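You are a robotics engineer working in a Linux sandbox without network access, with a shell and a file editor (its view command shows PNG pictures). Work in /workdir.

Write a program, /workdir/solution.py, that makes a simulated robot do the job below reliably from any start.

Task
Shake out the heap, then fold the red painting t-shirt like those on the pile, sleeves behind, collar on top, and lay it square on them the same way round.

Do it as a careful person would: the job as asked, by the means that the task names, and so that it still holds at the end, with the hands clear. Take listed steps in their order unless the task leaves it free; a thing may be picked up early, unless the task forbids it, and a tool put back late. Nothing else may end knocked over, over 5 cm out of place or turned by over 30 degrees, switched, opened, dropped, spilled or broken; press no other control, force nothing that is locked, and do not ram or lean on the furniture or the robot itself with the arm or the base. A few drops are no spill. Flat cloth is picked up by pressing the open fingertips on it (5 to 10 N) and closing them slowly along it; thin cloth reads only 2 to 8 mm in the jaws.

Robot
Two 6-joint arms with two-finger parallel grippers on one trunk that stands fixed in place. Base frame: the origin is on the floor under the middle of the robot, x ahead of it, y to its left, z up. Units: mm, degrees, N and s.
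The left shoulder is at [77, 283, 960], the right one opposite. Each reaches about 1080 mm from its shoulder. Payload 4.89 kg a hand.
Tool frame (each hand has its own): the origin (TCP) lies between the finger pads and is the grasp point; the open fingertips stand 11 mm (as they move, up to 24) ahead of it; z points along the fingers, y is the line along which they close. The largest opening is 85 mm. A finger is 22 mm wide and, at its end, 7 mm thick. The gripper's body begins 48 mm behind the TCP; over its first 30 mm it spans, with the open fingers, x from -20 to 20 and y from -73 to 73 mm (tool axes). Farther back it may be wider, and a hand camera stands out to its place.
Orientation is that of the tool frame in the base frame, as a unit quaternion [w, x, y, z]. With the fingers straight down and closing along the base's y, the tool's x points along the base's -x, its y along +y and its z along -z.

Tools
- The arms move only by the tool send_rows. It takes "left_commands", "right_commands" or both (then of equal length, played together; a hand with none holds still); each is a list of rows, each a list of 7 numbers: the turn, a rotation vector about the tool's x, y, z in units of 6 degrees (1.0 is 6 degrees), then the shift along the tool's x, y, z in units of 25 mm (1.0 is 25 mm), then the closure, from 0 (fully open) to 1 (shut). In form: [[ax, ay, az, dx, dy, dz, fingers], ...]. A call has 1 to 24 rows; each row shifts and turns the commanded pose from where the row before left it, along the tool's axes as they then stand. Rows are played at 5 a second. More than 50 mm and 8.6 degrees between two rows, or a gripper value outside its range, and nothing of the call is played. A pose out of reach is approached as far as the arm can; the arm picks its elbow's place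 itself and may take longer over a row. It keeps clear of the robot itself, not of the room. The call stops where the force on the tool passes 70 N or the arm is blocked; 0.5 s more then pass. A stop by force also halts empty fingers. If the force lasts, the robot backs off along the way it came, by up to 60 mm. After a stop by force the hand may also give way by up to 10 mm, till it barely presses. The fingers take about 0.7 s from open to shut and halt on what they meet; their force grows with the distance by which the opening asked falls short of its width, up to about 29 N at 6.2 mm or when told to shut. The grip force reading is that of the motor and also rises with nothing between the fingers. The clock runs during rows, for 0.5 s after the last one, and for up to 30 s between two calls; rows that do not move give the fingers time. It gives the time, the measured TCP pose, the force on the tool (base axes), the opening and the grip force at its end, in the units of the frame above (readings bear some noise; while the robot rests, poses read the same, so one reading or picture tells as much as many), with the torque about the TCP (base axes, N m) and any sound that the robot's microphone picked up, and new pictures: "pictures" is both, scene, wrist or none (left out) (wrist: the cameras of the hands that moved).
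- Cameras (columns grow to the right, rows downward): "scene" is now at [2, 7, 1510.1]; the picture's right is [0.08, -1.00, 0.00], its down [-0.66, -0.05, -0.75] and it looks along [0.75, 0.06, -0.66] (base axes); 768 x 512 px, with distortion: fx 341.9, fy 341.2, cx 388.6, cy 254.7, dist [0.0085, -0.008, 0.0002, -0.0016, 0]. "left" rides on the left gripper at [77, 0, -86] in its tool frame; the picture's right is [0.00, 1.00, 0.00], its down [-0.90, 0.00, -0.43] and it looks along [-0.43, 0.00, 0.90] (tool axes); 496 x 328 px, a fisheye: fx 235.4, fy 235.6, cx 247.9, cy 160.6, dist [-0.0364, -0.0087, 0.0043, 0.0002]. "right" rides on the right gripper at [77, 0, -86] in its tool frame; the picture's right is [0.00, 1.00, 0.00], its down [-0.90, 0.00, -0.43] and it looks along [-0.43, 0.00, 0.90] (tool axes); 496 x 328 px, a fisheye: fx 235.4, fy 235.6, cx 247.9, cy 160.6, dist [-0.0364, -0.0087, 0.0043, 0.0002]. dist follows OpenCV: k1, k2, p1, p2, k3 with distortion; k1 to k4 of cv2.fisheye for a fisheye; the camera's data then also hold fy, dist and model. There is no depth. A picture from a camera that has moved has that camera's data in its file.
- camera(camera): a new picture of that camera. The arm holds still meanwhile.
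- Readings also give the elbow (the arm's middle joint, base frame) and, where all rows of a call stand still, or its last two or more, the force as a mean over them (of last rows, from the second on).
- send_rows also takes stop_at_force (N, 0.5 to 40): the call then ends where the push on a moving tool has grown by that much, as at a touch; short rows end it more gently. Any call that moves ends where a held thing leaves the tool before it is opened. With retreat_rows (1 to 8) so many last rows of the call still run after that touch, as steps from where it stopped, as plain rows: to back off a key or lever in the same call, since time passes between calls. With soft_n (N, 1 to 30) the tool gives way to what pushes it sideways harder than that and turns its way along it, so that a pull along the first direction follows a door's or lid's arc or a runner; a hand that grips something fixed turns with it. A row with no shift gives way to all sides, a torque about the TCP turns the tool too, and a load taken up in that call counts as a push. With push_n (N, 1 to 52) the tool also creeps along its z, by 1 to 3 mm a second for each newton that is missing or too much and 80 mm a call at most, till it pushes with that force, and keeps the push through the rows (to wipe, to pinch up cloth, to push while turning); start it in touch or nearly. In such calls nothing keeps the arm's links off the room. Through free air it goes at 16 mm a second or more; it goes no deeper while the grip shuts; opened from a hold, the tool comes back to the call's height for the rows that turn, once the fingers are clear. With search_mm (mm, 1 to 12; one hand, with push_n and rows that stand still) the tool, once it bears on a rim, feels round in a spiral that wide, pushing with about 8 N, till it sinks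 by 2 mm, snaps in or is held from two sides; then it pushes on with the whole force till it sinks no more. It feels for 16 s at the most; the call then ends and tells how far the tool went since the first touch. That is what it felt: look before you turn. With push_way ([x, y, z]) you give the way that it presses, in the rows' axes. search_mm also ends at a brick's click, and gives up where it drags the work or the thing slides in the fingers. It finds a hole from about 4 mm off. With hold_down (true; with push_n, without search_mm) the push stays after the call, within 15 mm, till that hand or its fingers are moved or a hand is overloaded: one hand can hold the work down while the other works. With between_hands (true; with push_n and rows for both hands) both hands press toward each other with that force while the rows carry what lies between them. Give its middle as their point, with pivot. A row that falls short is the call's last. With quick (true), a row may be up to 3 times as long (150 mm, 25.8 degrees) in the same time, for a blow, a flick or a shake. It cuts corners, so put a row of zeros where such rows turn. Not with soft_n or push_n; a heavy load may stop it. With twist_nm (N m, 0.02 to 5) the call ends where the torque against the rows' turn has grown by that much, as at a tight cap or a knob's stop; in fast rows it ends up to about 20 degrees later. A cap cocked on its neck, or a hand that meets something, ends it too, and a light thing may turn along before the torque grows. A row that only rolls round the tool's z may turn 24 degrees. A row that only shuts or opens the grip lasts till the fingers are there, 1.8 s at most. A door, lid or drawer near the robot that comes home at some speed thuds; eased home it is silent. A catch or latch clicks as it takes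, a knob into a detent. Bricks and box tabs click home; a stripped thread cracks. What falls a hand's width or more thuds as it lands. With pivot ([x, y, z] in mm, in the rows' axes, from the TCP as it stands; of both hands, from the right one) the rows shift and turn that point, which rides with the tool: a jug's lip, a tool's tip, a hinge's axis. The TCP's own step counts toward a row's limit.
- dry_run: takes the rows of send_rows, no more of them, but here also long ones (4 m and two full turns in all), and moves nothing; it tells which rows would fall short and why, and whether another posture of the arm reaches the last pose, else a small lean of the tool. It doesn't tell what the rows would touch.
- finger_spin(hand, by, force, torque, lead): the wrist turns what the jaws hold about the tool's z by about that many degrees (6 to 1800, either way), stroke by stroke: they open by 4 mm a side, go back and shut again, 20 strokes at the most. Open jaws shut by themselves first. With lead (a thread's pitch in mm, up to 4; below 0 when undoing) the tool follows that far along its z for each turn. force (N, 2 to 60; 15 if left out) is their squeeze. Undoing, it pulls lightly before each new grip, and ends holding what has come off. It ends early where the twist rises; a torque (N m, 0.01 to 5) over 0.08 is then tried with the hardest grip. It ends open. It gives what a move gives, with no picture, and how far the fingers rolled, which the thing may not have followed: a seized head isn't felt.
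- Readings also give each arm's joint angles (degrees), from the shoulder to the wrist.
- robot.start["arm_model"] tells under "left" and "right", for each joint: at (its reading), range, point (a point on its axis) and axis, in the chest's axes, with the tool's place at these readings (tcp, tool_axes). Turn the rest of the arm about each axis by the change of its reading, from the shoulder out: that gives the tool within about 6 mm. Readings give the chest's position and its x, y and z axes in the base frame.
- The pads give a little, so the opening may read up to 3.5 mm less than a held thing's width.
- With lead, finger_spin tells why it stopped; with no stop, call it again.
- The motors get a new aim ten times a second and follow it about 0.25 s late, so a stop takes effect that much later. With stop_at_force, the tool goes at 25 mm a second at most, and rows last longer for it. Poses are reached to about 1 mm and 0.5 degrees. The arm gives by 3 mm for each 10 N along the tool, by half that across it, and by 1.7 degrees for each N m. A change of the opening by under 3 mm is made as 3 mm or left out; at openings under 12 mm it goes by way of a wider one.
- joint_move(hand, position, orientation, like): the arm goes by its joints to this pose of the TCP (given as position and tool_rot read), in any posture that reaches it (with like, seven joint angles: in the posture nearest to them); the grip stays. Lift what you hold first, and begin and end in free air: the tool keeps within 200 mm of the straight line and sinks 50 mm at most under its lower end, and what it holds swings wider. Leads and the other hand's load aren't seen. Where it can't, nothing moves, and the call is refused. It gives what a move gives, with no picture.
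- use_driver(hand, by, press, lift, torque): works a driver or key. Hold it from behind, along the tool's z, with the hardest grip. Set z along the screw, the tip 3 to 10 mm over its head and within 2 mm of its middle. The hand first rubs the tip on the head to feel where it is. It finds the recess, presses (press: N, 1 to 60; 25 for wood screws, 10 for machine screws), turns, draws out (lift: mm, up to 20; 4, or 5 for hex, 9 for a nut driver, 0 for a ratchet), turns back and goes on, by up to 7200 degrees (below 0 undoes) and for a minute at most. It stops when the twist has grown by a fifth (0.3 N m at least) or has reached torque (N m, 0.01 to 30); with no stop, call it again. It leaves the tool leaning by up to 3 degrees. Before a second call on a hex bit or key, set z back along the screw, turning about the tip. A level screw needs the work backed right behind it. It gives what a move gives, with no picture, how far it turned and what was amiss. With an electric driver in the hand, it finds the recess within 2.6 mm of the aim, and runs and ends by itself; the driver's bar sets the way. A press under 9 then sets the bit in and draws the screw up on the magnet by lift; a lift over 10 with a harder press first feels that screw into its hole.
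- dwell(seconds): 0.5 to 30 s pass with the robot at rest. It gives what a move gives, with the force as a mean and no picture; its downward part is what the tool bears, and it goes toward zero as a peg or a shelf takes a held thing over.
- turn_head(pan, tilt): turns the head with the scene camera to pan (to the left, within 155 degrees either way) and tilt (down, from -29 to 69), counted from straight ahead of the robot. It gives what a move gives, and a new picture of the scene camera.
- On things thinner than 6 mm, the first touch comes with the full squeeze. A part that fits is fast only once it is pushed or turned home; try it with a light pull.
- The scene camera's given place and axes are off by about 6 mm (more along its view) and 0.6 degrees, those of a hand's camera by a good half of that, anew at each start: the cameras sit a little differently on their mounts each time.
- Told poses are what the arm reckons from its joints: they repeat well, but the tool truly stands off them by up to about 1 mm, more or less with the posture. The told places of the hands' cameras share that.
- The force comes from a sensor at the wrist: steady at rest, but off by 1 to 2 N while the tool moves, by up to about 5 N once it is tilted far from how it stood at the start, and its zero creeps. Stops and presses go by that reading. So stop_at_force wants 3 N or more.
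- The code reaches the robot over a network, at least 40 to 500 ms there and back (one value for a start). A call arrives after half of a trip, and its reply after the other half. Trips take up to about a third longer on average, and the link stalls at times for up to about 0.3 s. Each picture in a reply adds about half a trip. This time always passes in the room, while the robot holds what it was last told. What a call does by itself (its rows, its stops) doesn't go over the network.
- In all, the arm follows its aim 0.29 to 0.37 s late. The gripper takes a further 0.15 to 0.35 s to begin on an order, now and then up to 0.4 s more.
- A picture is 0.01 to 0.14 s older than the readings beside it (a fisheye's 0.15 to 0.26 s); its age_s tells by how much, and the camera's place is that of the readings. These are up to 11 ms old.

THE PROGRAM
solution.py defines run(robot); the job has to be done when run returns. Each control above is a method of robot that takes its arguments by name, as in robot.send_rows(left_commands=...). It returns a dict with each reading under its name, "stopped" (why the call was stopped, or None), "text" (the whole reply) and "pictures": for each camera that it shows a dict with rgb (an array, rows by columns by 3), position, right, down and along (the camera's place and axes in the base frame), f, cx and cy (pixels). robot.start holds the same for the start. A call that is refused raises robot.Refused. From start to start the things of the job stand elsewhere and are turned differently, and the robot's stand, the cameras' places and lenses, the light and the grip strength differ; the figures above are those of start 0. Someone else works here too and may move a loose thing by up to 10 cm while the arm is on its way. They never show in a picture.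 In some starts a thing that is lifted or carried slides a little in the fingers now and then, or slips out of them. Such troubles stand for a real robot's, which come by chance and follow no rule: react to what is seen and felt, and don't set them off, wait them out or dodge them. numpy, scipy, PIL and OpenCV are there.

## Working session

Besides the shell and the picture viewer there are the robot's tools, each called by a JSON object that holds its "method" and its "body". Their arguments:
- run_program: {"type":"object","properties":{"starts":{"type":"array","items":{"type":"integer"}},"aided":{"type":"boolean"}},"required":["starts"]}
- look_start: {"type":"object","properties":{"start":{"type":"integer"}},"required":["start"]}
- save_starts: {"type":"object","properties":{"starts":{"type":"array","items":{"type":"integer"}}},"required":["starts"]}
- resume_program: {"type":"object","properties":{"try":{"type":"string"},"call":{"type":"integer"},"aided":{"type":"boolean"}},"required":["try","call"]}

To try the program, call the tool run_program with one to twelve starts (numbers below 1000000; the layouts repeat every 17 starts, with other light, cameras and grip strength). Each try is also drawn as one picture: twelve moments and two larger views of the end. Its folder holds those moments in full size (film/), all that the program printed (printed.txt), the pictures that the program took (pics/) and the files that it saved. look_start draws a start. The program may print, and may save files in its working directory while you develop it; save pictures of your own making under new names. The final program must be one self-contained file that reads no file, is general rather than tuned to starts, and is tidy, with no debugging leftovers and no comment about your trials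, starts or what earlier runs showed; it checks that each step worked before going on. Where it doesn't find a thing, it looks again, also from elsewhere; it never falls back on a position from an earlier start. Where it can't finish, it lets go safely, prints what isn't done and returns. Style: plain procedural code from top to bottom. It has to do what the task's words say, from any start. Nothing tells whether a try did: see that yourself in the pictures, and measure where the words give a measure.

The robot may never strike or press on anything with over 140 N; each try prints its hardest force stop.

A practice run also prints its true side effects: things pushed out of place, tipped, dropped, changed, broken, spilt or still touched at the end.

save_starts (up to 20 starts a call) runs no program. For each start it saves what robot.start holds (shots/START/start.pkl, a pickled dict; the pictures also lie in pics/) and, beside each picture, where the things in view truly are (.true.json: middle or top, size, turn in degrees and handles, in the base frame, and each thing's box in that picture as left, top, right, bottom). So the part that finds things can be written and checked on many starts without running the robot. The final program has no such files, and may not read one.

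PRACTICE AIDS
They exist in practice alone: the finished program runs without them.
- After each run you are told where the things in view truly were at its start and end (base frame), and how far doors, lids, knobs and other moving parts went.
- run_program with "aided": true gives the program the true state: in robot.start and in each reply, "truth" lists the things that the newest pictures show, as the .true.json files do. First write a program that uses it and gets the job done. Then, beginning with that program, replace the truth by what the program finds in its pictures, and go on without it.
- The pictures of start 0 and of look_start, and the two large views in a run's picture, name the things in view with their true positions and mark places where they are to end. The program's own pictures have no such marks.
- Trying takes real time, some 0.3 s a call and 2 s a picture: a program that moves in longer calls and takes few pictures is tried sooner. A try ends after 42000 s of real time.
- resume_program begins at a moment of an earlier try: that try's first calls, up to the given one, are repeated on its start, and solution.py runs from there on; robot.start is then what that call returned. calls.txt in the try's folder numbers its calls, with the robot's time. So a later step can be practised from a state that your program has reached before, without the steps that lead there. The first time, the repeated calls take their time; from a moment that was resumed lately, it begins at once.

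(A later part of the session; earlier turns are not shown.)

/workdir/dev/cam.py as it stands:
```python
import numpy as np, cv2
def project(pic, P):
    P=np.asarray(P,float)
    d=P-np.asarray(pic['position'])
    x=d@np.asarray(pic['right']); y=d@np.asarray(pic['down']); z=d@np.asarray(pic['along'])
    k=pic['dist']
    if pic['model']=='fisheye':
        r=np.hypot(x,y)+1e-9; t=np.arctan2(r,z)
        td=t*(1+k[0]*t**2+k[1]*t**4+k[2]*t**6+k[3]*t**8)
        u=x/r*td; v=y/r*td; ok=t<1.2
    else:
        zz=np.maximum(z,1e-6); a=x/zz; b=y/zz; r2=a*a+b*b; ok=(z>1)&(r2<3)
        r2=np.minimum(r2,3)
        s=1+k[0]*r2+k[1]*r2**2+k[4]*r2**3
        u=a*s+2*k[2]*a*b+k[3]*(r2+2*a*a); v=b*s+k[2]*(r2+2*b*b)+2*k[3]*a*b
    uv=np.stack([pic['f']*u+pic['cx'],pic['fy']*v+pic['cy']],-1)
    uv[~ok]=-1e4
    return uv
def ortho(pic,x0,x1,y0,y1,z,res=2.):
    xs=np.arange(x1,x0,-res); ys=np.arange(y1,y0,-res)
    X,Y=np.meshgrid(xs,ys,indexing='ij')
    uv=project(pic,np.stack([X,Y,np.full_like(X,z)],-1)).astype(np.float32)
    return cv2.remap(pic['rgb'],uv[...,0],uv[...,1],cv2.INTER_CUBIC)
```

View /tmp/m.png

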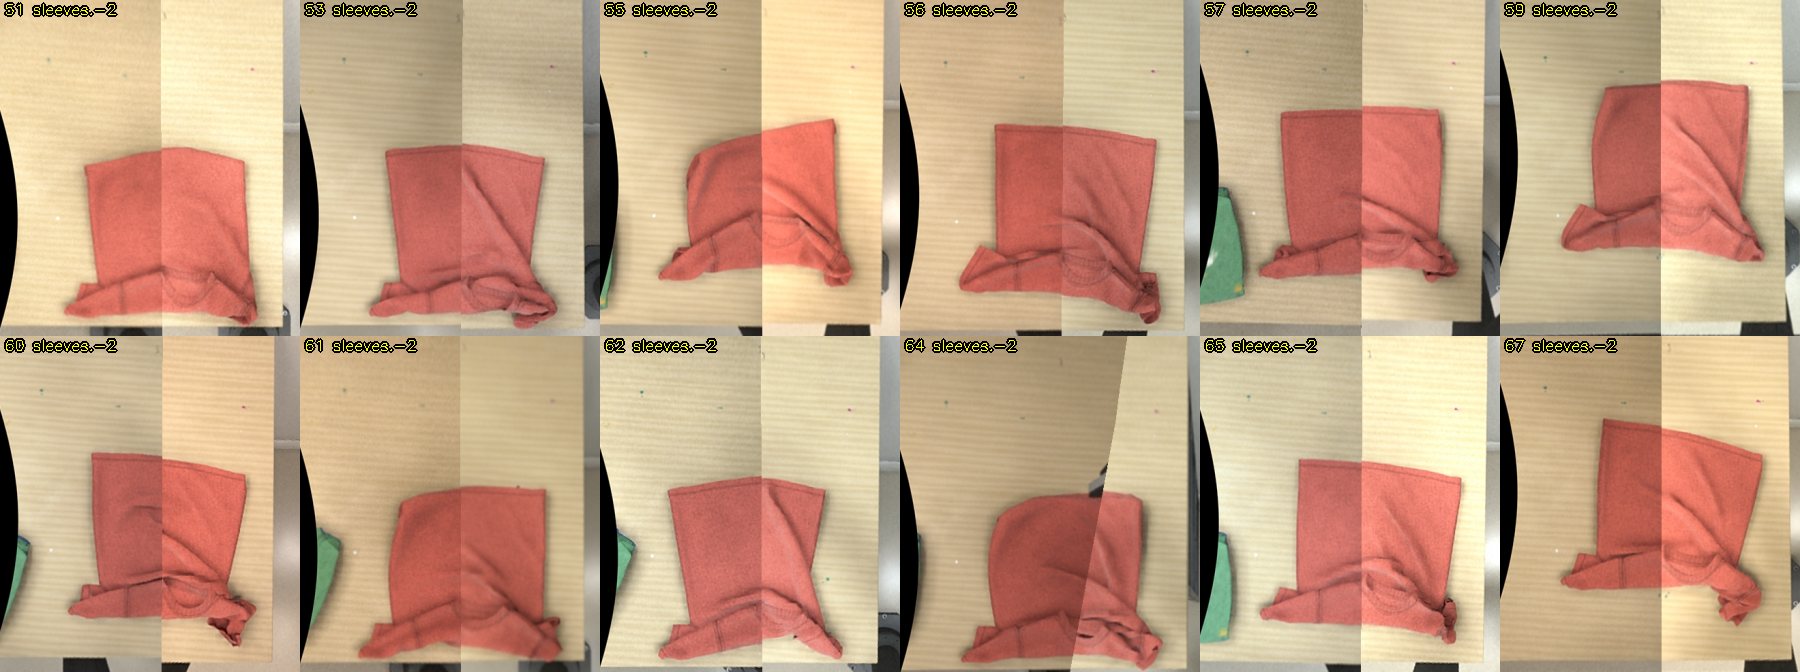

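```bash
cd /workdir/runs; for s in 51 53 55 56 57 59 60 61 62 64 65 67; do echo "== $s $(awk '/^#/{t=$2} /^   T/{v[t]=$NF; if(!(t in seen)){seen[t]=1; o[++n]=t}} END{for(i=1;i<=n;i++) printf "%s:%s ", o[i], v[o[i]]}' 011_start$s/log.txt)"; done; echo; for s in 53 57 65; do echo "== $s"; sed -n '/^shape strip/,/^goal/p' 011_start$s/log.txt | cut -c1-175 | grep -v "^pile" ; done
```

```text
== 51 start:105.0 heap:105.0 rope:43.0 diag:40.0 sleeves:35.0 flat:40.0 sleeveR:45.0 hemR:48.0 sleeveL:51.0 hemL:71.0 half:52.0 fetch:52.0 draw:97.0 laid:96.0 fin:96.0 return:96.0 
== 53 start:105.0 heap:105.0 rope:55.0 diag:44.0 sleeves:55.0 flat:30.0 sleeveR:42.0 hemR:41.0 sleeveL:43.0 hemL:48.0 half:43.0 fetch:43.0 draw:92.0 laid:79.0 fin:78.0 return:78.0 
== 55 start:105.0 heap:105.0 rope:45.0 diag:63.0 sleeves:43.0 flat:55.0 sleeveR:54.0 hemR:65.0 sleeveL:65.0 hemL:76.0 half:73.0 fetch:73.0 draw:111.0 laid:97.0 fin:96.0 return:96.0 
== 56 start:105.0 heap:105.0 rope:41.0 diag:43.0 sleeves:46.0 flat:38.0 sleeveR:42.0 hemR:44.0 sleeveL:46.0 hemL:51.0 half:57.0 fetch:57.0 draw:58.0 fail:58.0 
== 57 start:105.0 heap:105.0 rope:47.0 diag:51.0 sleeves:41.0 flat:27.0 sleeveR:42.0 hemR:40.0 sleeveL:40.0 hemL:40.0 half:43.0 fetch:43.0 draw:87.0 laid:76.0 fin:75.0 return:75.0 
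== 59 start:105.0 heap:105.0 rope:40.0 diag:45.0 sleeves:34.0 flat:32.0 sleeveR:36.0 hemR:43.0 sleeveL:54.0 hemL:50.0 half:47.0 fail:46.0 
== 60 start:105.0 heap:105.0 rope:48.0 diag:49.0 sleeves:45.0 flat:26.0 sleeveR:41.0 hemR:39.0 sleeveL:41.0 hemL:39.0 half:54.0 fetch:54.0 draw:94.0 laid:81.0 fin:80.0 return:80.0 
== 61 start:105.0 heap:105.0 rope:45.0 diag:65.0 sleeves:42.0 flat:33.0 sleeveR:32.0 hemR:59.0 sleeveL:59.0 hemL:58.0 half:46.0 fetch:46.0 draw:104.0 laid:83.0 fin:82.0 return:82.0 
== 62 start:105.0 heap:105.0 rope:47.0 diag:38.0 sleeves:55.0 flat:29.0 sleeveR:44.0 hemR:44.0 sleeveL:45.0 hemL:45.0 half:48.0 fetch:48.0 draw:95.0 fail:95.0 
== 64 start:105.0 heap:105.0 rope:40.0 diag:52.0 sleeves:45.0 flat:44.0 sleeveR:47.0 hemR:47.0 sleeveL:46.0 hemL:62.0 half:53.0 fetch:53.0 draw:108.0 laid:112.0 fail:112.0 
== 65 start:105.0 heap:105.0 rope:42.0 diag:49.0 sleeves:62.0 flat:37.0 sleeveR:40.0 sleeveL:49.0 hemR:50.0 hemL:49.0 half:61.0 fetch:61.0 draw:92.0 laid:81.0 fin:81.0 return:81.0 
== 67 start:105.0 heap:105.0 rope:48.0 diag:47.0 sleeves:42.0 flat:27.0 sleeveR:37.0 hemR:35.0 sleeveL:35.0 hemL:34.0 half:44.0 fetch:44.0 draw:93.0 laid:78.0 fail:78.0 

== 53
shape strip [132. 274.] -1.5 len 470 
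     L [88, 89, 92, 92, 95, 95, 98, 98, 99, 101, 102, 102, 103, 103, 106, 107, 107, 107, 106, 106, 103, 102, 98] 
     R [-88, -91, -93, -94, -96, -97, -97, -98, -99, -101, -100, -102, -103, -103, -104, -104, -105, -105, -106, -108, -107, -107, -106]
pose left [164. 353.] aside, lean (0.0, 9)
pose right [152. 194.] aside, lean (0.0, 9)
#45 half send10 real 4526 sim 144.0 l:[165, 374, 143] g50.4 f0.0 F[1, -1, 0] r:[151, 173, 141] g50.4 f0.0 F[0, 0, 0]  
   T [[588, 337, 49], [586, 213, 39], [264, 269, 19], [244, 327, 15]] neck [138, 287, 5] open 0.52 top 48.0
shift 0.0 -2.0 0.025
shift 2.0 -2.0 0.014
#46 half send3 real 4543 sim 145.5 l:[163, 354, 33] g50.4 f0.1 F[0, 0, 1] r:[154, 189, 34] g50.4 f0.0 F[0, -1, 0]  
#47 half send1P real 4652 sim 148.0 l:[164, 354, 32] g4.8 f21.5 F[0, -1, 7] r:[154, 189, 31] g5.3 f22.3 F[0, -2, 8]  
lay left [572. 342.] fingers [ 0.49 -0.07 -0.87]
lay right [575. 182.] fingers [-0.26  0.18 -0.95]
#48 half send24 real 4896 sim 154.2 l:[454, 205, 280] g85.2 f0.1 F[0, -1, 0] r:[619, -462, 270] g85.2 f0.1 F[0, 0, 0]  
   T [[580, 334, 20], [586, 218, 22], [479, 226, 11], [479, 321, 18]] neck [608, 282, 11] open 0.27 top 43.0
shape packet [387. 276.] -4.6 len 233 
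     L [98, 100, 99, 101, 103, 102, 102, 101, 101, 100, 98] 
     R [-101, -100, -99, -102, -101, -101, -102, -102, -100, -101, -77]
#49 fetch send6 real 4903 sim 156.3 l:[191, 667, 299] g85.2 f0.1 F[0, -1, 0] r:[617, -463, 270] g85.2 f0.1 F[0, -1, 0]  
   T [[580, 334, 20], [586, 218, 22], [479, 226, 11], [479, 321, 18]] neck [608, 282, 11] open 0.27 top 43.0
   P [195. 723.  34.] 7
   P [207. 734.  13.] 5
fetch: along -228 across 431 turn 10
shift 0 goal (array([220.23986542, 289.07016842,   0.        ]), -4.575315499064402)
#50 fetch send21 real 4925 sim 161.5 l:[230, 403, 14] g85.2 f0.2 F[0, 1, 0] r:[617, -463, 270] g85.2 f0.1 F[0, 0, 1]  
   T [[580, 334, 20], [586, 218, 22], [479, 226, 11], [479, 321, 18]] neck [608, 282, 11] open 0.27 top 43.0
   P [225. 283.  13.] -10
   P [215. 289.  34.] -7
#51 fetch send8 real 4933 sim 163.9 l:[220, 232, 300] g85.2 f0.2 F[0, 0, 0] r:[616, -463, 270] g85.2 f0.2 F[0, 0, 0]  
   T [[580, 334, 20], [586, 218, 22], [479, 226, 11], [479, 321, 18]] neck [608, 282, 11] open 0.27 top 43.0
   P [215. 289.  34.] -7
   P [225. 283.  13.] -10
fetch: along -173 across -2 turn -4
pose left [416. 351.] aside, lean (0.0, 9)
pose right [405. 196.] aside, lean (0.0, 9)
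#52 draw send8 real 4942 sim 166.7 l:[417, 373, 147] g49.9 f0.1 F[0, 0, 0] r:[401, 176, 148] g50.4 f0.1 F[0, -1, 0]  
   T [[580, 334, 20], [586, 218, 22], [479, 226, 11], [479, 321, 18]] neck [608, 282, 11] open 0.27 top 43.0
   P [215. 289.  34.] -7
   P [225. 283.  13.] -10
shift 0.0 4.0 0.03
shift -2.0 -6.0 0.06
#53 draw send4 real 4972 sim 168.3 l:[417, 359, 40] g50.4 f0.0 F[0, 0, 0] r:[403, 187, 40] g50.4 f0.9 F[0, 0, 0]  
#54 draw send1P real 5120 sim 170.9 l:[417, 358, 36] g7.7 f14.2 F[-1, 0, 6] r:[404, 187, 38] g8.4 f20.5 F[-1, -1, 7]  
lay left [141. 377.] fingers [ 0.53 -0.26 -0.81]
lay right [117. 224.] fingers [ 0.58  0.09 -0.81]
#55 draw send13 real 5315 sim 174.2 l:[128, 383, 91] g7.2 f13.3 F[1, -2, -1] r:[103, 221, 93] g7.7 f18.3 F[-1, 0, 0]  
   T [[326, 327, 57], [298, 214, 55], [198, 242, 53], [209, 336, 59]] neck [325, 279, 45] open 0.26 top 92.0
   P [190. 297.  34.] -16
   P [225. 283.  13.] -10
#56 laid send15 real 5422 sim 178.7 l:[213, 230, 331] g85.2 f0.0 F[1, 0, 0] r:[615, -464, 272] g84.7 f0.0 F[0, 0, 1]  
   T [[327, 326, 56], [298, 214, 54], [198, 242, 52], [209, 338, 59]] neck [325, 279, 44] open 0.26 top 79.0
   P [190. 297.  34.] -16
   P [225. 283.  13.] -10
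final off 3 -4 turn -2 size 219 x 197 fill 0.94
#57 fin came0 real 5424 sim 178.7 l:[213, 230, 331] g85.2 f0.0 F[1, 0, 0] r:[615, -464, 272] g84.7 f0.0 F[0, 0, 1]  taken
   T [[327, 326, 56], [298, 214, 54], [198, 242, 52], [209, 338, 59]] neck [325, 279, 44] open 0.26 top 79.0
   P [190. 297.  34.] -16
   P [225. 283.  13.] -10
return: off [-21. 436.   0.] turn 14
goal (array([193.51538071, 723.78788103,   0.        ]), np.float64(5.6471197533228406))
== 57
shape strip [ 57. 257.] -7.0 len 477 
     L [96, 96, 95, 95, 97, 96, 95, 97, 100, 102, 103, 105, 106, 108, 110, 110, 111, 111, 110, 110, 107, 105, 104] 
     R [-90, -87, -91, -95, -96, -96, -97, -98, -100, -102, -104, -105, -107, -108, -110, -112, -113, -112, -110, -108, -104, -91, -85]
pose left [ 94. 333.] aside, lean (0.0, 9)
pose right [ 72. 175.] aside, lean (0.0, 9)
#46 half send4 real 4694 sim 146.1 l:[98, 354, 141] g50.3 f0.1 F[1, 0, 0] r:[69, 155, 143] g50.0 f0.1 F[0, 0, 1]  
   T [[529, 266, 25], [499, 125, 39], [176, 202, 25], [203, 317, 23]] neck [60, 263, 4] open 0.53 top 40.0
shift 0.0 2.0 0.007
shift 4.0 -2.0 0.051
#47 half send3 real 4714 sim 147.6 l:[95, 338, 33] g50.3 f0.1 F[0, 0, 0] r:[75, 170, 34] g50.0 f0.1 F[1, 1, 1]  
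#48 half send1P real 4866 sim 151.0 l:[95, 338, 31] g3.0 f24.7 F[1, 0, 8] r:[76, 171, 30] g4.1 f24.2 F[0, 0, 6]  
lay left [512. 282.] fingers [ 0.56 -0.21 -0.8 ]
lay right [495. 122.] fingers [ 0.02  0.17 -0.98]
#49 half send19 real 5081 sim 156.2 l:[334, 173, 279] g85.1 f0.1 F[0, 0, 0] r:[512, -263, 271] g85.1 f0.0 F[0, 0, 0]  
   T [[520, 264, 17], [493, 90, 27], [446, 174, 7], [432, 256, 7]] neck [552, 205, 4] open 0.3 top 43.0
shape packet [311. 232.] -9.8 len 244 
     L [104, 108, 109, 110, 112, 112, 113, 112, 112, 113, 96] 
     R [-104, -105, -108, -110, -112, -112, -113, -112, -111, -113, -106]
#50 fetch send5 real 5087 sim 158.2 l:[180, 571, 301] g85.1 f0.0 F[0, 0, 0] r:[510, -264, 270] g85.1 f0.0 F[0, 0, 0]  
   T [[520, 264, 17], [493, 90, 27], [446, 174, 7], [432, 256, 7]] neck [552, 205, 4] open 0.3 top 43.0
   P [181. 628.  33.] 12
   P [193. 641.  12.] 9
fetch: along -195 across 370 turn 20
shift 0 goal (array([144.25998727, 260.8025095 ,   0.        ]), -9.774045496920365)
#51 fetch send21 real 5109 sim 163.4 l:[164, 379, 15] g85.1 f0.1 F[1, 0, -1] r:[510, -264, 270] g85.1 f0.1 F[0, 0, 1]  
   T [[520, 264, 17], [493, 90, 27], [446, 174, 7], [432, 256, 7]] neck [552, 205, 4] open 0.3 top 43.0
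   P [145. 259.  12.] -15
   P [136. 265.  33.] -12
#52 fetch send8 real 5120 sim 166.8 l:[145, 205, 300] g85.1 f0.0 F[0, 0, -1] r:[510, -263, 270] g85.1 f0.1 F[0, 0, 0]  
   T [[520, 264, 17], [493, 90, 27], [446, 174, 7], [432, 256, 7]] neck [552, 205, 4] open 0.3 top 43.0
   P [136. 265.  33.] -12
   P [146. 259.  12.] -15
fetch: along -179 across 4 turn -4
pose left [349. 312.] aside, lean (0.0, 9)
pose right [322. 144.] aside, lean (0.0, 9)
#53 draw send6 real 5129 sim 170.0 l:[352, 330, 147] g50.3 f0.0 F[1, 0, 0] r:[318, 125, 149] g50.0 f0.2 F[0, 0, 0]  
   T [[520, 264, 17], [493, 90, 27], [446, 174, 7], [432, 256, 7]] neck [552, 205, 4] open 0.3 top 43.0
   P [136. 265.  33.] -12
   P [146. 259.  12.] -15
shift 4.0 2.0 0.017
shift 10.0 -6.0 0.022
#54 draw send4 real 5156 sim 171.7 l:[354, 316, 40] g50.3 f0.1 F[1, 0, 0] r:[332, 134, 39] g50.3 f0.0 F[0, 0, 1]  
#55 draw send1P real 5328 sim 174.5 l:[354, 315, 33] g6.3 f14.6 F[0, 1, 7] r:[332, 136, 36] g6.7 f15.7 F[0, 0, 6]  
lay left [ 67. 371.] fingers [-0.04 -0.17 -0.98]
lay right [ 25. 207.] fingers [ 0.04  0.17 -0.98]
#56 draw send14 real 5554 sim 178.4 l:[68, 376, 85] g5.9 f12.9 F[1, 0, 0] r:[23, 202, 87] g6.3 f15.1 F[0, -2, 2]  
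   T [[242, 313, 57], [193, 140, 58], [148, 224, 48], [157, 307, 53]] neck [245, 245, 47] open 0.27 top 87.0
   P [117. 270.  33.] -12
   P [143. 260.  12.] -15
#57 laid send13 real 5678 sim 182.6 l:[134, 209, 329] g85.1 f0.1 F[0, 0, 0] r:[510, -264, 269] g85.1 f0.1 F[0, 0, 0]  
   T [[242, 313, 57], [193, 140, 57], [149, 225, 48], [156, 306, 53]] neck [245, 245, 47] open 0.29 top 76.0
   P [117. 270.  33.] -12
   P [143. 260.  12.] -15
final off 1 1 turn -1 size 226 x 218 fill 0.93
#58 fin came0 real 5679 sim 182.6 l:[134, 209, 329] g85.1 f0.1 F[0, 0, 0] r:[510, -264, 269] g85.1 f0.1 F[0, 0, 0]  taken
   T [[242, 313, 57], [193, 140, 57], [149, 225, 48], [156, 306, 53]] neck [245, 245, 47] open 0.29 top 76.0
   P [117. 270.  33.] -12
   P [143. 260.  12.] -15
return: off [ 46. 364.   0.] turn 25
goal (array([180.90560223, 629.9829607 ,   0.        ]), np.float64(10.23201470531427))
== 65
shape strip [125. 264.] -4.3 len 469 
     L [89, 91, 92, 92, 93, 93, 94, 94, 95, 95, 96, 96, 97, 99, 100, 99, 99, 99, 98, 97, 92, 90, 82] 
     R [-84, -84, -87, -89, -92, -92, -94, -97, -97, -98, -101, -103, -106, -104, -105, -104, -100, -97, -95, -92, -86, -86, -81]
pose left [157. 342.] aside, lean (0.0, 9)
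pose right [146. 183.] aside, lean (0.0, 9)
#45 half send4 real 5117 sim 155.1 l:[158, 364, 143] g50.6 f0.1 F[1, 0, 0] r:[145, 163, 142] g49.9 f0.1 F[0, 1, -1]  
   T [[582, 273, 49], [579, 171, 31], [241, 223, 11], [245, 302, 19]] neck [124, 267, 4] open 0.49 top 49.0
shift -4.0 2.0 0.008
shift -4.0 -2.0 0.032
#46 half send3 real 5135 sim 157.1 l:[153, 348, 34] g50.6 f0.0 F[1, 1, 1] r:[142, 177, 34] g49.9 f0.1 F[0, 0, 0]  
#47 half send1P real 5228 sim 159.7 l:[154, 347, 31] g1.9 f39.0 F[1, 1, 6] r:[142, 178, 29] g2.9 f38.9 F[0, -1, 8]  
lay left [572. 311.] fingers [-0.19 -0.16 -0.97]
lay right [559. 152.] fingers [-0.07  0.18 -0.98]
#48 half send21 real 5436 sim 165.8 l:[475, 181, 280] g85.1 f0.1 F[1, 0, -1] r:[219, -278, 272] g85.1 f0.1 F[0, 0, 0]  
   T [[587, 266, 36], [582, 179, 21], [430, 152, 22], [449, 312, 17]] neck [589, 237, 26] open 0.25 top 61.0
shape packet [370. 236.] 1.8 len 224 
     L [81, 77, 98, 98, 95, 94, 92, 89, 87, 80] 
     R [-93, -95, -96, -97, -95, -94, -92, -89, -86, -84]
#49 fetch send6 real 5443 sim 168.5 l:[168, 595, 300] g85.1 f0.1 F[0, 0, 0] r:[219, -278, 271] g85.1 f0.0 F[0, 0, 0]  
   T [[587, 266, 36], [582, 179, 21], [430, 152, 22], [449, 312, 17]] neck [589, 237, 26] open 0.25 top 61.0
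   P [171. 650.  33.] 4
   P [184. 658.  12.] 2
fetch: along -188 across 423 turn 0
shift 0 goal (array([203.29623966, 231.01689558,   0.        ]), 1.7716270634751368)
#50 fetch send22 real 5471 sim 174.3 l:[199, 347, 15] g85.1 f0.6 F[1, 2, 0] r:[219, -278, 271] g85.1 f0.0 F[0, 0, 0]  
   T [[587, 266, 36], [582, 179, 21], [430, 152, 22], [449, 312, 17]] neck [589, 237, 26] open 0.25 top 61.0
   P [206. 231.  12.] -3
   P [197. 230.  33.] 0
#51 fetch send8 real 5480 sim 177.3 l:[202, 175, 301] g85.1 f0.0 F[1, 0, 0] r:[218, -277, 270] g85.1 f0.0 F[1, 0, -1]  
   T [[587, 266, 36], [582, 179, 21], [430, 152, 22], [449, 312, 17]] neck [589, 237, 26] open 0.25 top 61.0
   P [197. 230.  33.] 0
   P [206. 231.  12.] -3
fetch: along -175 across 1 turn -4
pose left [394. 313.] aside, lean (0.0, 9)
pose right [388. 161.] aside, lean (0.0, 9)
#52 draw send6 real 5488 sim 179.9 l:[393, 333, 145] g60.5 f0.0 F[0, 1, 0] r:[390, 140, 148] g60.2 f0.0 F[1, 1, 0]  
   T [[587, 266, 36], [582, 179, 21], [430, 152, 22], [449, 312, 17]] neck [589, 237, 26] open 0.25 top 61.0
   P [197. 230.  33.] 0
   P [206. 231.  12.] -3
shift 0.0 8.0 0.195
shift 2.0 -12.0 0.043
#53 draw send4 real 5518 sim 182.1 l:[394, 323, 38] g60.5 f0.2 F[1, 0, 1] r:[390, 146, 37] g60.2 f0.1 F[0, 0, 1]  
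#54 draw send1P real 5894 sim 188.1 l:[394, 323, 32] g7.0 f8.1 F[0, 1, 6] r:[390, 147, 33] g6.4 f13.3 F[1, 0, 7]  
lay left [108. 311.] fingers [ 0.16 -0.18 -0.97]
lay right [103. 159.] fingers [ 0.57  0.15 -0.81]
#55 draw send13 real 6060 sim 191.7 l:[105, 315, 89] g7.0 f7.9 F[0, 3, 0] r:[88, 155, 93] g4.5 f38.6 F[1, 1, 0]  
   T [[316, 262, 64], [312, 133, 59], [145, 147, 64], [169, 304, 60]] neck [301, 247, 53] open 0.27 top 92.0
   P [197. 230.  33.] 0
   P [206. 231.  12.] -3
#56 laid send11 real 6154 sim 196.1 l:[194, 174, 331] g85.1 f0.1 F[0, 0, 0] r:[217, -277, 273] g85.1 f0.0 F[0, 1, -1]  
   T [[316, 262, 64], [312, 133, 59], [146, 144, 60], [170, 306, 60]] neck [301, 247, 53] open 0.28 top 81.0
   P [197. 230.  33.] 0
   P [206. 231.  12.] -3
final off 6 -1 turn -1 size 221 x 203 fill 0.95
#57 fin came0 real 6156 sim 196.1 l:[194, 174, 331] g85.1 f0.1 F[0, 0, 0] r:[217, -277, 273] g85.1 f0.0 F[0, 1, -1]  taken
   T [[316, 262, 64], [312, 133, 59], [146, 144, 60], [170, 306, 60]] neck [301, 247, 53] open 0.28 top 81.0
   P [197. 230.  33.] 0
   P [206. 231.  12.] -3
return: off [-26. 421.   0.] turn 4
goal (array([169.12133493, 652.73600774,   0.        ]), np.float64(2.2705940069480164))
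```

```bash
cd /workdir/dev; python3 kv.py 011 4 450 flat.-1:left:c,sleeveR.-1:right:c,hemL.-1:left:c,half.-1:left:c 53 60 65 67 2>&1 | tail -3
```

```text
(no output)
```

View /tmp/m.png

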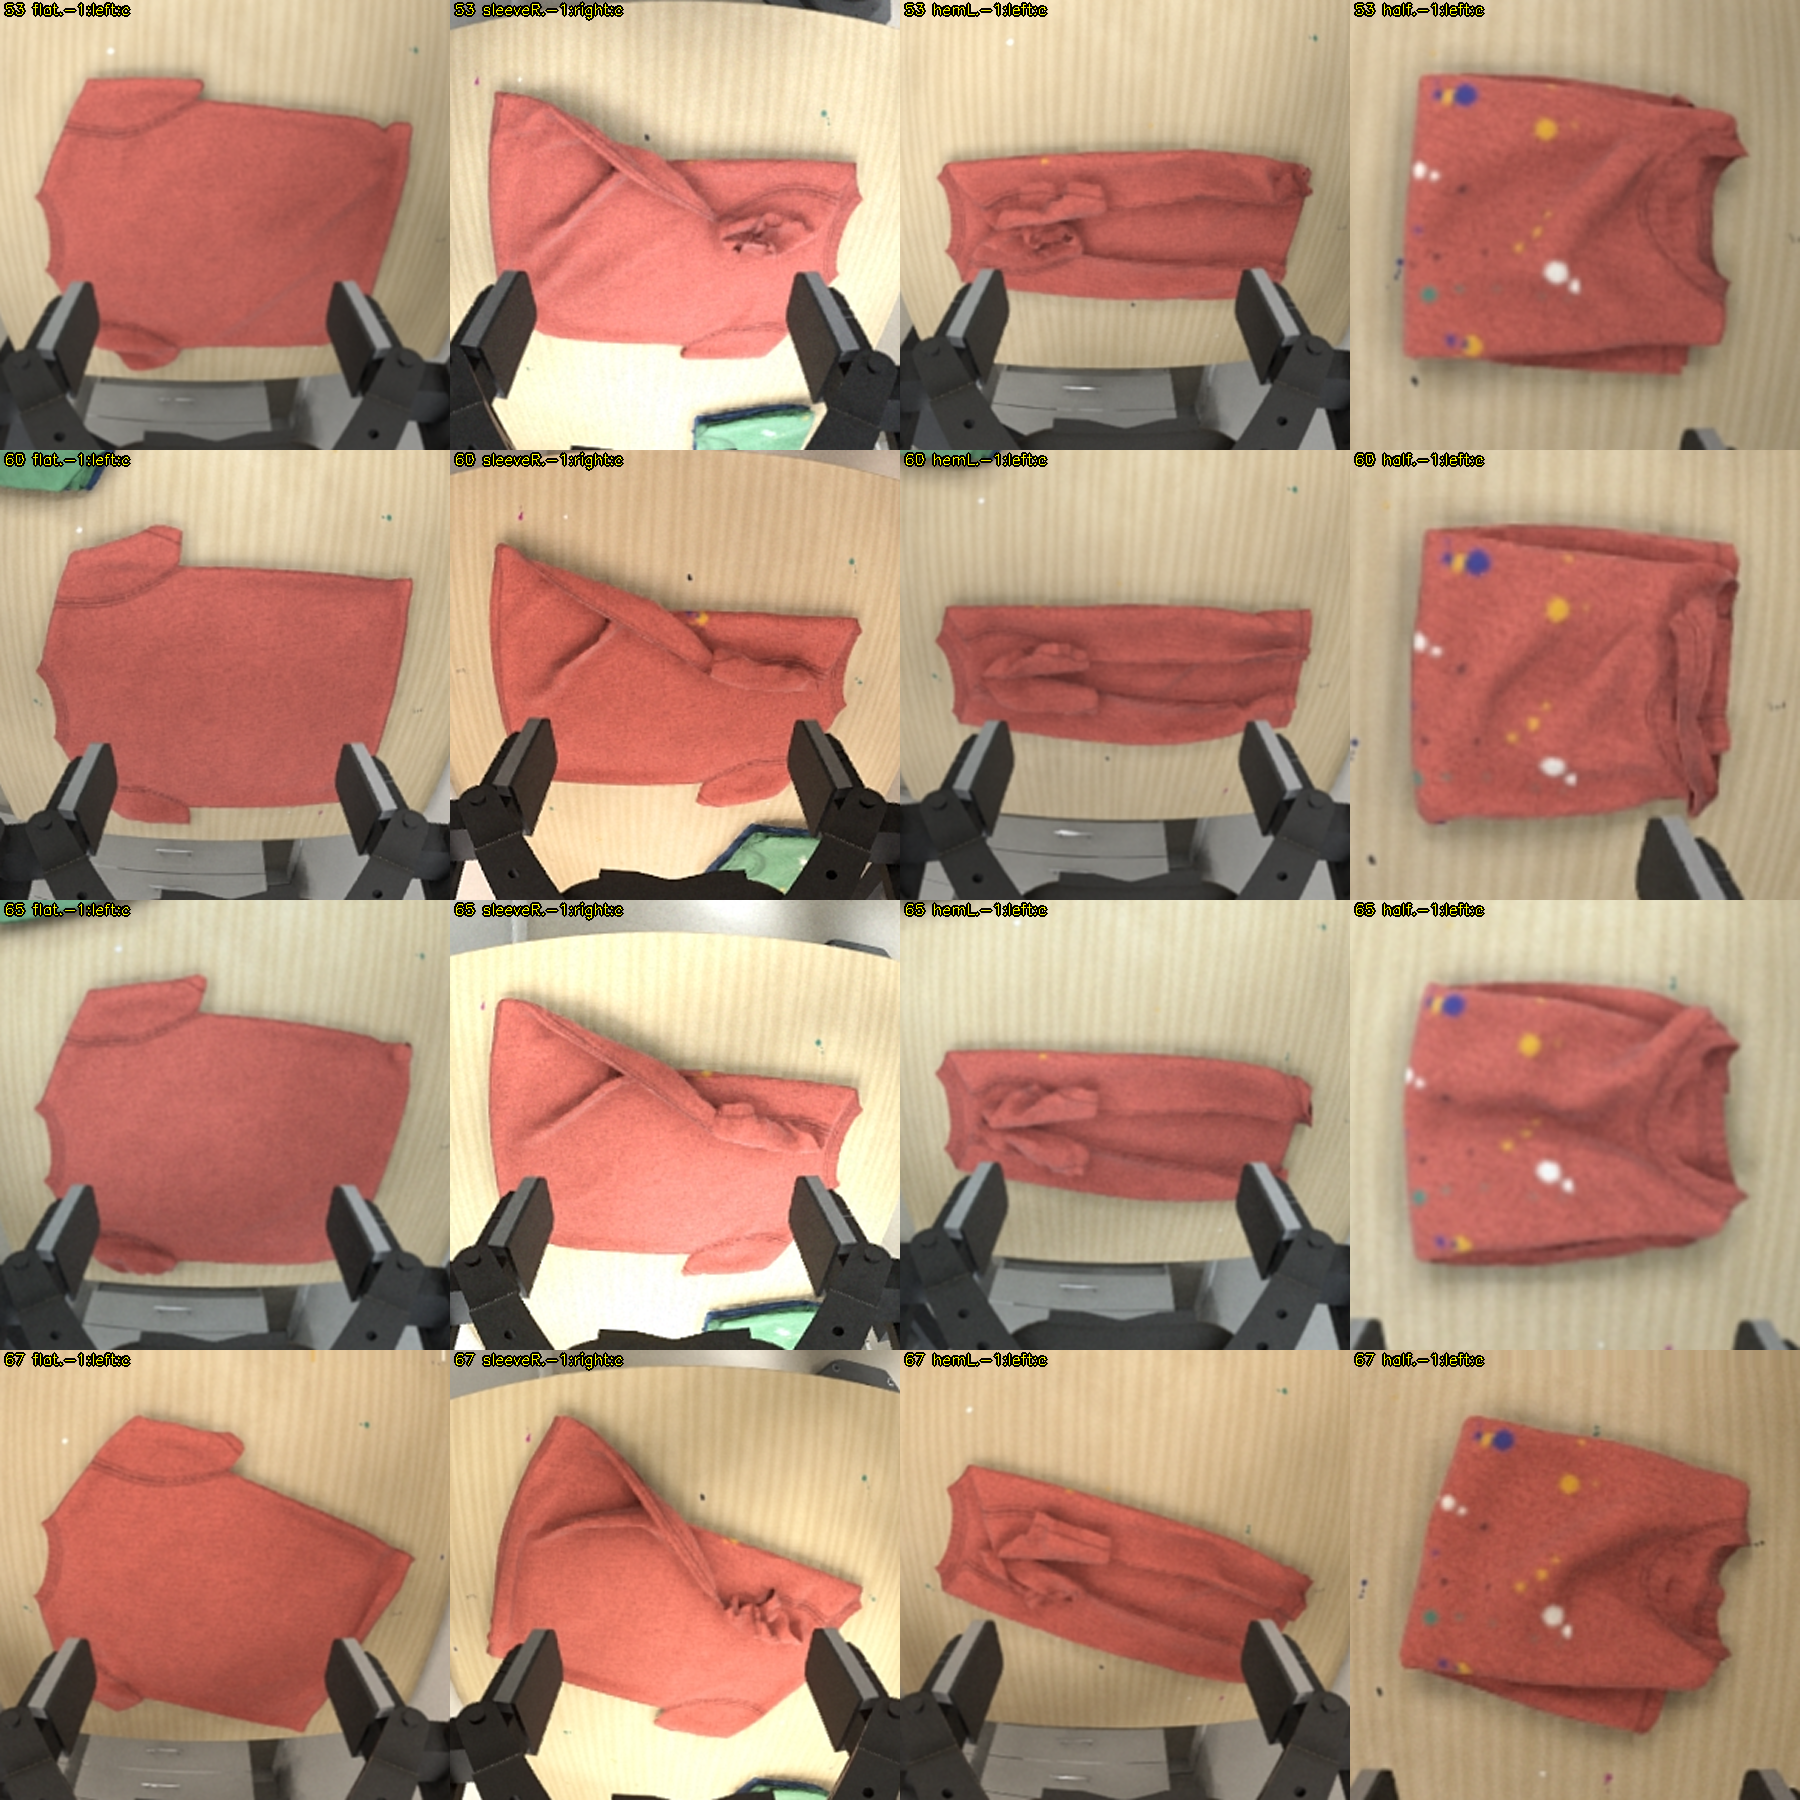

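```bash
cd /workdir/runs; echo 59; sed -n '/^shape strip/,$p' 011_start59/log.txt | cut -c1-150 | grep -vE "^pile|   P|File|\^\^" | head -32; echo 56;  sed -n '/^shape packet/,$p' 011_start56/log.txt | cut -c1-150 | grep -vE "^pile|   P|   T|File|\^\^" | head -34; for s in 62 64 67; do echo $s; sed -n '/^shape packet/,$p' 011_start$s/log.txt | cut -c1-260 | grep -vE "^pile|   P|   T|File|\^\^|^     [LR]" | grep -E "lay|guard|draw|laid|Trouble" | head -14; done
```

```text
59
shape strip [257. 320.] -4.1 len 447 
     L [78, 99, 111, 120, 123, 119, 116, 110, 95, 90, 90, 91, 91, 97, 98, 101, 105, 108, 113, 111, 133, 120] 
     R [-105, -106, -104, -105, -104, -104, -103, -101, -102, -102, -104, -107, -110, -112, -111, -110, -108, -107, -103, -102, -96, -89]
pose left [295. 397.] aside, lean (0.0, 9)
pose right [262. 239.] aside, lean (0.0, 9)
#45 half send4 real 5150 sim 164.3 l:[296, 418, 145] g40.3 f0.1 F[0, 0, 1] r:[260, 219, 145] g40.0 f0.0 F[0, 0, 0]  
   T [[696, 394, 3], [690, 251, 31], [342, 267, 11], [418, 405, 3]] neck [253, 295, 4] open 0.53 top 50.0
shift -6.0 0.0 0.022
shift -2.0 -2.0 0.022
#46 half send4 real 5173 sim 166.3 l:[289, 400, 34] g40.3 f0.0 F[0, 0, 0] r:[258, 234, 34] g40.0 f0.0 F[-1, 1, 0]  
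#47 half send1P real 5255 sim 168.7 l:[288, 399, 29] g0.0 f21.8 F[-1, 0, 8] r:[259, 235, 31] g1.6 f30.6 F[-1, 0, 7]  
MISSED ['left']
pose left [300. 391.] aside, lean (0.0, 9)
#48 half send4 real 5342 sim 171.0 l:[302, 412, 145] g40.0 f0.0 F[0, 0, 0] r:[259, 235, 30] g1.6 f30.8 F[-1, 0, 8]  
   T [[695, 394, 4], [689, 250, 31], [337, 260, 11], [420, 404, 3]] neck [249, 298, 4] open 0.53 top 48.0
shift -4.0 0.0 0.024
#49 half send4 real 5405 sim 172.9 l:[295, 395, 36] g40.0 f0.1 F[0, 0, 1] r:[259, 235, 31] g1.6 f30.7 F[-1, 0, 7]  
#50 half send1P real 5457 sim 174.6 l:[295, 395, 34] g0.0 f25.3 F[0, 0, 0] r:[259, 235, 30] g1.6 f31.0 F[-1, 0, 7]  
MISSED ['left']
pose left [305. 386.] aside, lean (0.0, 9)
#51 half send4 real 5536 sim 176.8 l:[308, 406, 147] g40.0 f0.0 F[0, 0, 0] r:[259, 235, 30] g1.6 f31.3 F[-1, 0, 8]  
   T [[695, 394, 4], [689, 250, 31], [337, 260, 11], [420, 405, 3]] neck [249, 298, 4] open 0.54 top 47.0
shift -4.0 2.0 0.011
#52 half send4 real 5609 sim 178.7 l:[302, 391, 35] g40.0 f0.1 F[0, 0, 1] r:[259, 235, 30] g1.6 f30.6 F[-1, 0, 7]  
#53 half send1P real 5699 sim 180.8 l:[302, 391, 30] g0.3 f30.5 F[0, 0, 8] r:[259, 235, 31] g1.6 f30.4 F[-1, 0, 7]  
MISSED ['left']
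Traceback (most recent call last):
<run_path>.Trouble: the fingers did not catch the cloth
56
shape packet [456. 257.] -1.7 len 230 
     L [86, 88, 91, 91, 94, 91, 93, 89, 84, 85, 65] 
     R [-89, -88, -89, -91, -90, -92, -93, -93, -88, -73, -73]
#49 fetch send7 real 4921 sim 152.9 l:[216, 690, 302] g85.2 f0.3 F[-1, 0, 0] r:[232, -236, 270] g85.2 f0.0 F[0, 0, 0]  
fetch: along -255 across 482 turn 27
shift 0 goal (array([288.36394225, 261.9163383 ,   0.        ]), -1.6723829966047106)
#50 fetch send24 real 4952 sim 159.5 l:[291, 379, 15] g85.2 f0.1 F[0, 1, 0] r:[232, -236, 270] g85.2 f0.1 F[1, 0, 0]  
#51 fetch send8 real 4960 sim 162.0 l:[286, 206, 300] g85.2 f0.1 F[-1, 1, 1] r:[231, -235, 270] g85.2 f0.0 F[0, 0, 0]  
fetch: along -176 across 0 turn -4
pose left [474. 333.] aside, lean (0.0, 9)
pose right [474. 180.] aside, lean (0.0, 9)
#52 draw send6 real 4969 sim 165.0 l:[475, 353, 150] g40.8 f0.0 F[0, 0, 0] r:[473, 160, 148] g40.4 f0.1 F[1, 0, 0]  
shift 2.0 4.0 0.079
shift 0.0 -6.0 0.043
#53 draw send3 real 4994 sim 166.5 l:[476, 339, 41] g40.8 f0.1 F[0, 0, 0] r:[474, 171, 41] g40.4 f0.1 F[1, 0, 1]  
#54 draw send1P real 5151 sim 169.8 l:[476, 338, 34] g4.8 f25.0 F[1, 0, 6] r:[474, 172, 32] g0.0 f18.3 F[0, 0, 7]  
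MISSED ['right']
pose right [480. 186.] aside, lean (0.0, 9)
#55 draw send4 real 5264 sim 172.0 l:[476, 338, 34] g4.8 f24.4 F[0, 0, 7] r:[479, 165, 151] g40.0 f0.1 F[1, 0, 0]  
shift 0.0 -4.0 0.048
#56 draw send3 real 5330 sim 173.4 l:[476, 338, 34] g4.8 f25.1 F[0, 0, 6] r:[480, 179, 40] g40.0 f0.1 F[0, 0, 1]  
#57 draw send1P real 5450 sim 176.1 l:[476, 338, 34] g4.8 f24.6 F[0, 0, 6] r:[480, 181, 34] g0.0 f20.0 F[0, -1, 6]  
MISSED ['right']
pose right [486. 192.] aside, lean (0.0, 9)
#58 draw send4 real 5584 sim 178.7 l:[476, 338, 34] g4.8 f24.9 F[-1, 0, 6] r:[485, 171, 151] g40.0 f0.1 F[1, 0, 0]  
shift 2.0 -2.0 0.059
#59 draw send3 real 5649 sim 180.1 l:[476, 338, 34] g4.8 f24.8 F[0, 0, 6] r:[487, 185, 41] g40.0 f0.0 F[1, 1, 1]  
#60 draw send1P real 5777 sim 182.8 l:[476, 338, 34] g4.8 f25.0 F[0, 0, 5] r:[488, 186, 34] g0.0 f20.1 F[-1, -1, 7]  
MISSED ['right']
Traceback (most recent call last):
62
#59 draw send8 real 5367 sim 188.7 l:[362, 330, 149] g40.3 f0.0 F[0, 0, -1] r:[321, 112, 151] g40.3 f0.1 F[-1, 1, 1]  
#60 draw send3 real 5387 sim 190.2 l:[368, 312, 41] g40.3 f0.1 F[0, 0, 0] r:[333, 132, 41] g40.3 f0.3 F[-1, 0, 1]  
#61 draw send1P real 5543 sim 193.3 l:[369, 312, 36] g5.9 f34.8 F[-1, 0, 6] r:[333, 133, 36] g5.6 f34.6 F[0, 0, 6]  
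lay left [ 63. 365.] fingers [ 0.21 -0.22 -0.95]
lay right [ 26. 189.] fingers [ 0.59  0.05 -0.81]
#62 draw send14 real 5710 sim 196.4 l:[85, 365, 93] g5.6 f35.3 F[0, 0, 0] r:[48, 178, 99] g5.6 f35.0 F[1, 0, 1]  right hand out of reach, approached as far as the arm can: row 12 (row 12: the arm would meet the other arm; short by 8.0 mm and 1.0 degrees)
    cloth = draw_onto_pile(cloth, shape, pile)
    return play(paths, **options)
    raise Trouble('an arm fell short')
<run_path>.Trouble: an arm fell short
64
#62 draw send9 real 6255 sim 205.1 l:[341, 302, 148] g50.0 f0.1 F[0, 0, 0] r:[218, 60, 149] g50.4 f0.0 F[0, 1, 0]  
#63 draw send4 real 6282 sim 206.8 l:[345, 286, 39] g50.0 f0.1 F[1, 0, 0] r:[234, 78, 40] g50.4 f0.0 F[0, 0, 0]  
#64 draw send1P real 6382 sim 210.0 l:[344, 284, 32] g8.4 f20.4 F[1, 0, 6] r:[234, 78, 40] g50.4 f0.1 F[0, 0, 0]  
#65 draw send1P real 6592 sim 215.7 l:[344, 284, 32] g8.4 f20.6 F[1, 0, 6] r:[235, 78, 30] g6.8 f12.0 F[1, 0, 6]  
lay left [ 79. 406.] fingers [ 0.41 -0.42 -0.81]
lay right [-26. 217.] fingers [ 0.58 -0.12 -0.81]
#66 draw send13 real 6699 sim 219.0 l:[74, 416, 93] g7.6 f19.0 F[3, 2, -1] r:[-31, 210, 94] g6.0 f10.1 F[-1, 2, -1]  left hand out of reach, approached as far as the arm can: row 13 (row 13: the arm would meet the other arm; short by 5.0 mm and 1.0 degrees) | 
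#67 laid send15 real 6742 sim 220.7 l:[74, 416, 93] g35.6 f0.1 F[3, 2, -1] r:[-31, 210, 94] g36.4 f0.1 F[-1, 2, -1] STOP stopped in row 2 (left hand): the arm was blocked (arm near the other arm); the commanded pose is now the measured one stops so far: 1 | st
    cloth = draw_onto_pile(cloth, shape, pile)
    picture = peer(middle, 430.0, *stroke_and_leave(finals, way(last + 180.0) * OPT['draw_stroke']))
    return play(paths, **options)
    raise Trouble('a move was stopped: %s' % reply['stopped'])
<run_path>.Trouble: a move was stopped: stopped in row 2 (left hand): the arm was blocked (arm near the other arm); the commanded pose is now the measured one
67
#58 draw send7 real 5793 sim 218.9 l:[491, 352, 147] g50.0 f0.1 F[0, 0, 0] r:[434, 159, 145] g50.4 f0.1 F[0, 0, 0]  
#59 draw send4 real 5821 sim 221.3 l:[489, 333, 39] g50.0 f0.1 F[0, 0, 1] r:[436, 160, 39] g50.4 f0.0 F[0, 0, 0]  
#60 draw send1P real 5959 sim 224.6 l:[489, 332, 36] g7.9 f28.7 F[0, 0, 7] r:[438, 161, 32] g7.9 f17.7 F[-1, 0, 8]  
lay left [212. 418.] fingers [ 0.11 -0.22 -0.97]
lay right [160. 266.] fingers [ 0.37  0.06 -0.93]
#61 draw send13 real 6096 sim 228.4 l:[209, 423, 88] g7.6 f27.9 F[0, 0, 1] r:[150, 265, 90] g7.6 f17.7 F[-1, 0, 0]  
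#62 laid send13 real 6211 sim 231.7 l:[183, 432, 97] g36.7 f0.0 F[-2, -2, 1] r:[123, 271, 99] g36.4 f0.0 F[-2, -1, 1] STOP stopped in row 5 (left hand): the arm was blocked (arm near the other arm); the commanded pose is now the measured one left hand out of r
    cloth = draw_onto_pile(cloth, shape, pile)
    picture = peer(middle, 430.0, *stroke_and_leave(finals, way(last + 180.0) * OPT['draw_stroke']))
    return play(paths, **options)
    raise Trouble('a move was stopped: %s' % reply['stopped'])
<run_path>.Trouble: a move was stopped: stopped in row 5 (left hand): the arm was blocked (arm near the other arm); the commanded pose is now the measured one
```

```bash
cd /workdir/runs; for s in 51 53 55 56 57 60 61 62 64 65 67; do echo "== $s $(sed -n '/^shape strip/,/^shape packet/p' 011_start$s/log.txt | grep -E "^lay|^back|guard|shape" | cut -c1-60 | tr '\n' ';')"; sed -n '/^shape strip/,/^shape packet/p' 011_start$s/log.txt | grep -E "send1P" | cut -c30-120;  sed -n '/^shape strip/,/^shape packet/p' 011_start$s/log.txt | grep "   T" | tail -1; done; cd ../dev; python3 kv.py 011 6 300 half.-1:left:c
```

```text
== 51 shape strip [160. 275.] -15.5 len 371 ;back 10.0;lay left [592. 238.] fingers [ 0.51 -0.32 -0.79];lay right [552.  83.] fingers [ 0.55  0.39 -0.73];shape packet [386. 211.] -15.8 len 217 ;
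 183.3 l:[209, 351, 32] g2.0 f30.2 F[0, 1, 7] r:[160, 188, 33] g2.9 f31.3 F[-1, 0, 6]  
   T [[531, 242, 28], [476, 50, 11], [453, 114, 22], [476, 259, 30]] neck [597, 155, 4] open 0.26 top 52.0
== 53 shape strip [132. 274.] -1.5 len 470 ;lay left [572. 342.] fingers [ 0.49 -0.07 -0.87];lay right [575. 182.] fingers [-0.26  0.18 -0.95];shape packet [387. 276.] -4.6 len 233 ;
 148.0 l:[164, 354, 32] g4.8 f21.5 F[0, -1, 7] r:[154, 189, 31] g5.3 f22.3 F[0, -2, 8]  
   T [[580, 334, 20], [586, 218, 22], [479, 226, 11], [479, 321, 18]] neck [608, 282, 11] open 0.27 top 43.0
== 55 shape strip [302. 276.] -3.8 len 359 ;back 30.0;lay left [756. 326.] fingers [ 0.13 -0.2  -0.97];lay right [739. 167.] fingers [ 0.51  0.43 -0.74];   guard left [721. 332. 111.] [-8.  0.  0.] lean 0;   guard left [753. 331.  57.] [-32.   0.   0.] lean 3;   guard left [753. 331.  57.] [-32.   0.   0.] lean 3;   guard left [753. 331.  57.] [-32.   0.   0.] lean 3;   guard left [747. 339.  98.] [-24.   0.   0.] lean 3;   guard left [741. 348. 139.] [-24.   0.   0.] lean 3;shape packet [532. 243.] 4.7 len 262 ;
 168.7 l:[331, 359, 29] g0.0 f30.9 F[1, 0, 6] r:[326, 192, 29] g3.2 f41.0 F[0, 0, 7]  
 175.2 l:[338, 351, 31] g4.1 f40.9 F[0, 1, 8] r:[326, 192, 29] g3.2 f40.9 F[0, 0, 7]  
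   T [[657, 346, 30], [632, 188, 4], [707, 234, 12], [605, 285, 8]] neck [781, 274, 4] open 0.27 top 73.0
== 56 shape strip [212. 268.] -1.6 len 445 ;lay left [657. 335.] fingers [-0.   -0.17 -0.98];lay right [656. 175.] fingers [ 0.14  0.24 -0.96];shape packet [456. 257.] -1.7 len 230 ;
 144.7 l:[242, 351, 28] g1.6 f24.9 F[-2, 1, 8] r:[232, 182, 31] g3.6 f25.0 F[1, 0, 7]  
   T [[646, 287, 26], [657, 222, 5], [570, 207, 11], [518, 320, 28]] neck [673, 257, 4] open 0.23 top 57.0
== 57 shape strip [ 57. 257.] -7.0 len 477 ;lay left [512. 282.] fingers [ 0.56 -0.21 -0.8 ];lay right [495. 122.] fingers [ 0.02  0.17 -0.98];shape packet [311. 232.] -9.8 len 244 ;
 151.0 l:[95, 338, 31] g3.0 f24.7 F[1, 0, 8] r:[76, 171, 30] g4.1 f24.2 F[0, 0, 6]  
   T [[520, 264, 17], [493, 90, 27], [446, 174, 7], [432, 256, 7]] neck [552, 205, 4] open 0.3 top 43.0
== 60 shape strip [171. 303.] -1.6 len 470 ;lay left [600. 371.] fingers [ 0.01 -0.17 -0.98];lay right [613. 210.] fingers [-0.1   0.18 -0.98];shape packet [422. 294.] 1.2 len 217 ;
 153.7 l:[213, 385, 30] g7.2 f13.4 F[1, 0, 8] r:[191, 218, 30] g2.0 f24.3 F[2, 0, 6]  
   T [[633, 329, 23], [638, 273, 19], [534, 257, 27], [543, 360, 11]] neck [591, 279, 38] open 0.24 top 54.0
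== 61 shape strip [ 79. 281.] -11.6 len 446 ;lay left [543. 267.] fingers [ 0.25 -0.24 -0.94];lay right [504. 112.] fingers [ 0.31  0.31 -0.9 ];shape packet [319. 225.] -5.0 len 240 ;
 156.9 l:[115, 360, 30] g0.0 f27.9 F[0, 1, 5] r:[93, 196, 32] g2.9 f37.0 F[2, -1, 6]  
 163.1 l:[116, 352, 33] g1.9 f36.9 F[0, 0, 6] r:[92, 196, 32] g2.9 f36.7 F[1, -1, 7]  
   T [[486, 313, 9], [479, 119, 26], [468, 150, 10], [416, 275, 25]] neck [556, 194, 4] open 0.29 top 46.0
== 62 shape strip [ 75. 278.] -11.8 len 465 ;lay left [538. 263.] fingers [-0.12 -0.15 -0.98];lay right [506. 107.] fingers [ 0.37  0.44 -0.82];shape packet [322. 223.] -8.1 len 246 ;
 165.9 l:[128, 351, 30] g4.3 f34.7 F[1, 0, 8] r:[87, 197, 30] g4.0 f34.6 F[1, 0, 7]  
   T [[539, 255, 17], [491, 163, 14], [428, 121, 42], [436, 267, 15]] neck [561, 177, 4] open 0.28 top 48.0
== 64 shape strip [ 97. 300.] -30.4 len 407 ;back 60.0;lay left [466. 176.] fingers [ 0.11 -0.16 -0.98];lay right [381.  40.] fingers [ 0.47  0.43 -0.77];shape packet [252. 201.] -25.4 len 218 ;
 179.6 l:[171, 355, 31] g4.0 f7.9 F[3, 0, 7] r:[81, 209, 33] g50.4 f0.1 F[-1, 0, 0]  
 182.1 l:[171, 355, 31] g4.0 f8.3 F[3, 0, 6] r:[82, 209, 30] g3.2 f19.5 F[0, 0, 7]  
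   T [[454, 253, 33], [358, 13, 5], [328, 99, 24], [393, 235, 30]] neck [452, 114, 5] open 0.3 top 53.0
== 65 shape strip [125. 264.] -4.3 len 469 ;lay left [572. 311.] fingers [-0.19 -0.16 -0.97];lay right [559. 152.] fingers [-0.07  0.18 -0.98];shape packet [370. 236.] 1.8 len 224 ;
 159.7 l:[154, 347, 31] g1.9 f39.0 F[1, 1, 6] r:[142, 178, 29] g2.9 f38.9 F[0, -1, 8]  
   T [[587, 266, 36], [582, 179, 21], [430, 152, 22], [449, 312, 17]] neck [589, 237, 26] open 0.25 top 61.0
== 67 shape strip [199. 347.] -19.5 len 479 ;lay left [661. 268.] fingers [-0.05 -0.17 -0.98];lay right [613. 115.] fingers [-0.11  0.22 -0.97];shape packet [441. 261.] -14.6 len 239 ;
 185.2 l:[254, 409, 31] g2.0 f29.5 F[0, 0, 6] r:[190, 261, 32] g2.3 f29.7 F[-1, 0, 6]  
   T [[651, 221, 17], [628, 160, 9], [509, 189, 11], [558, 313, 13]] neck [667, 214, 15] open 0.27 top 44.0
```

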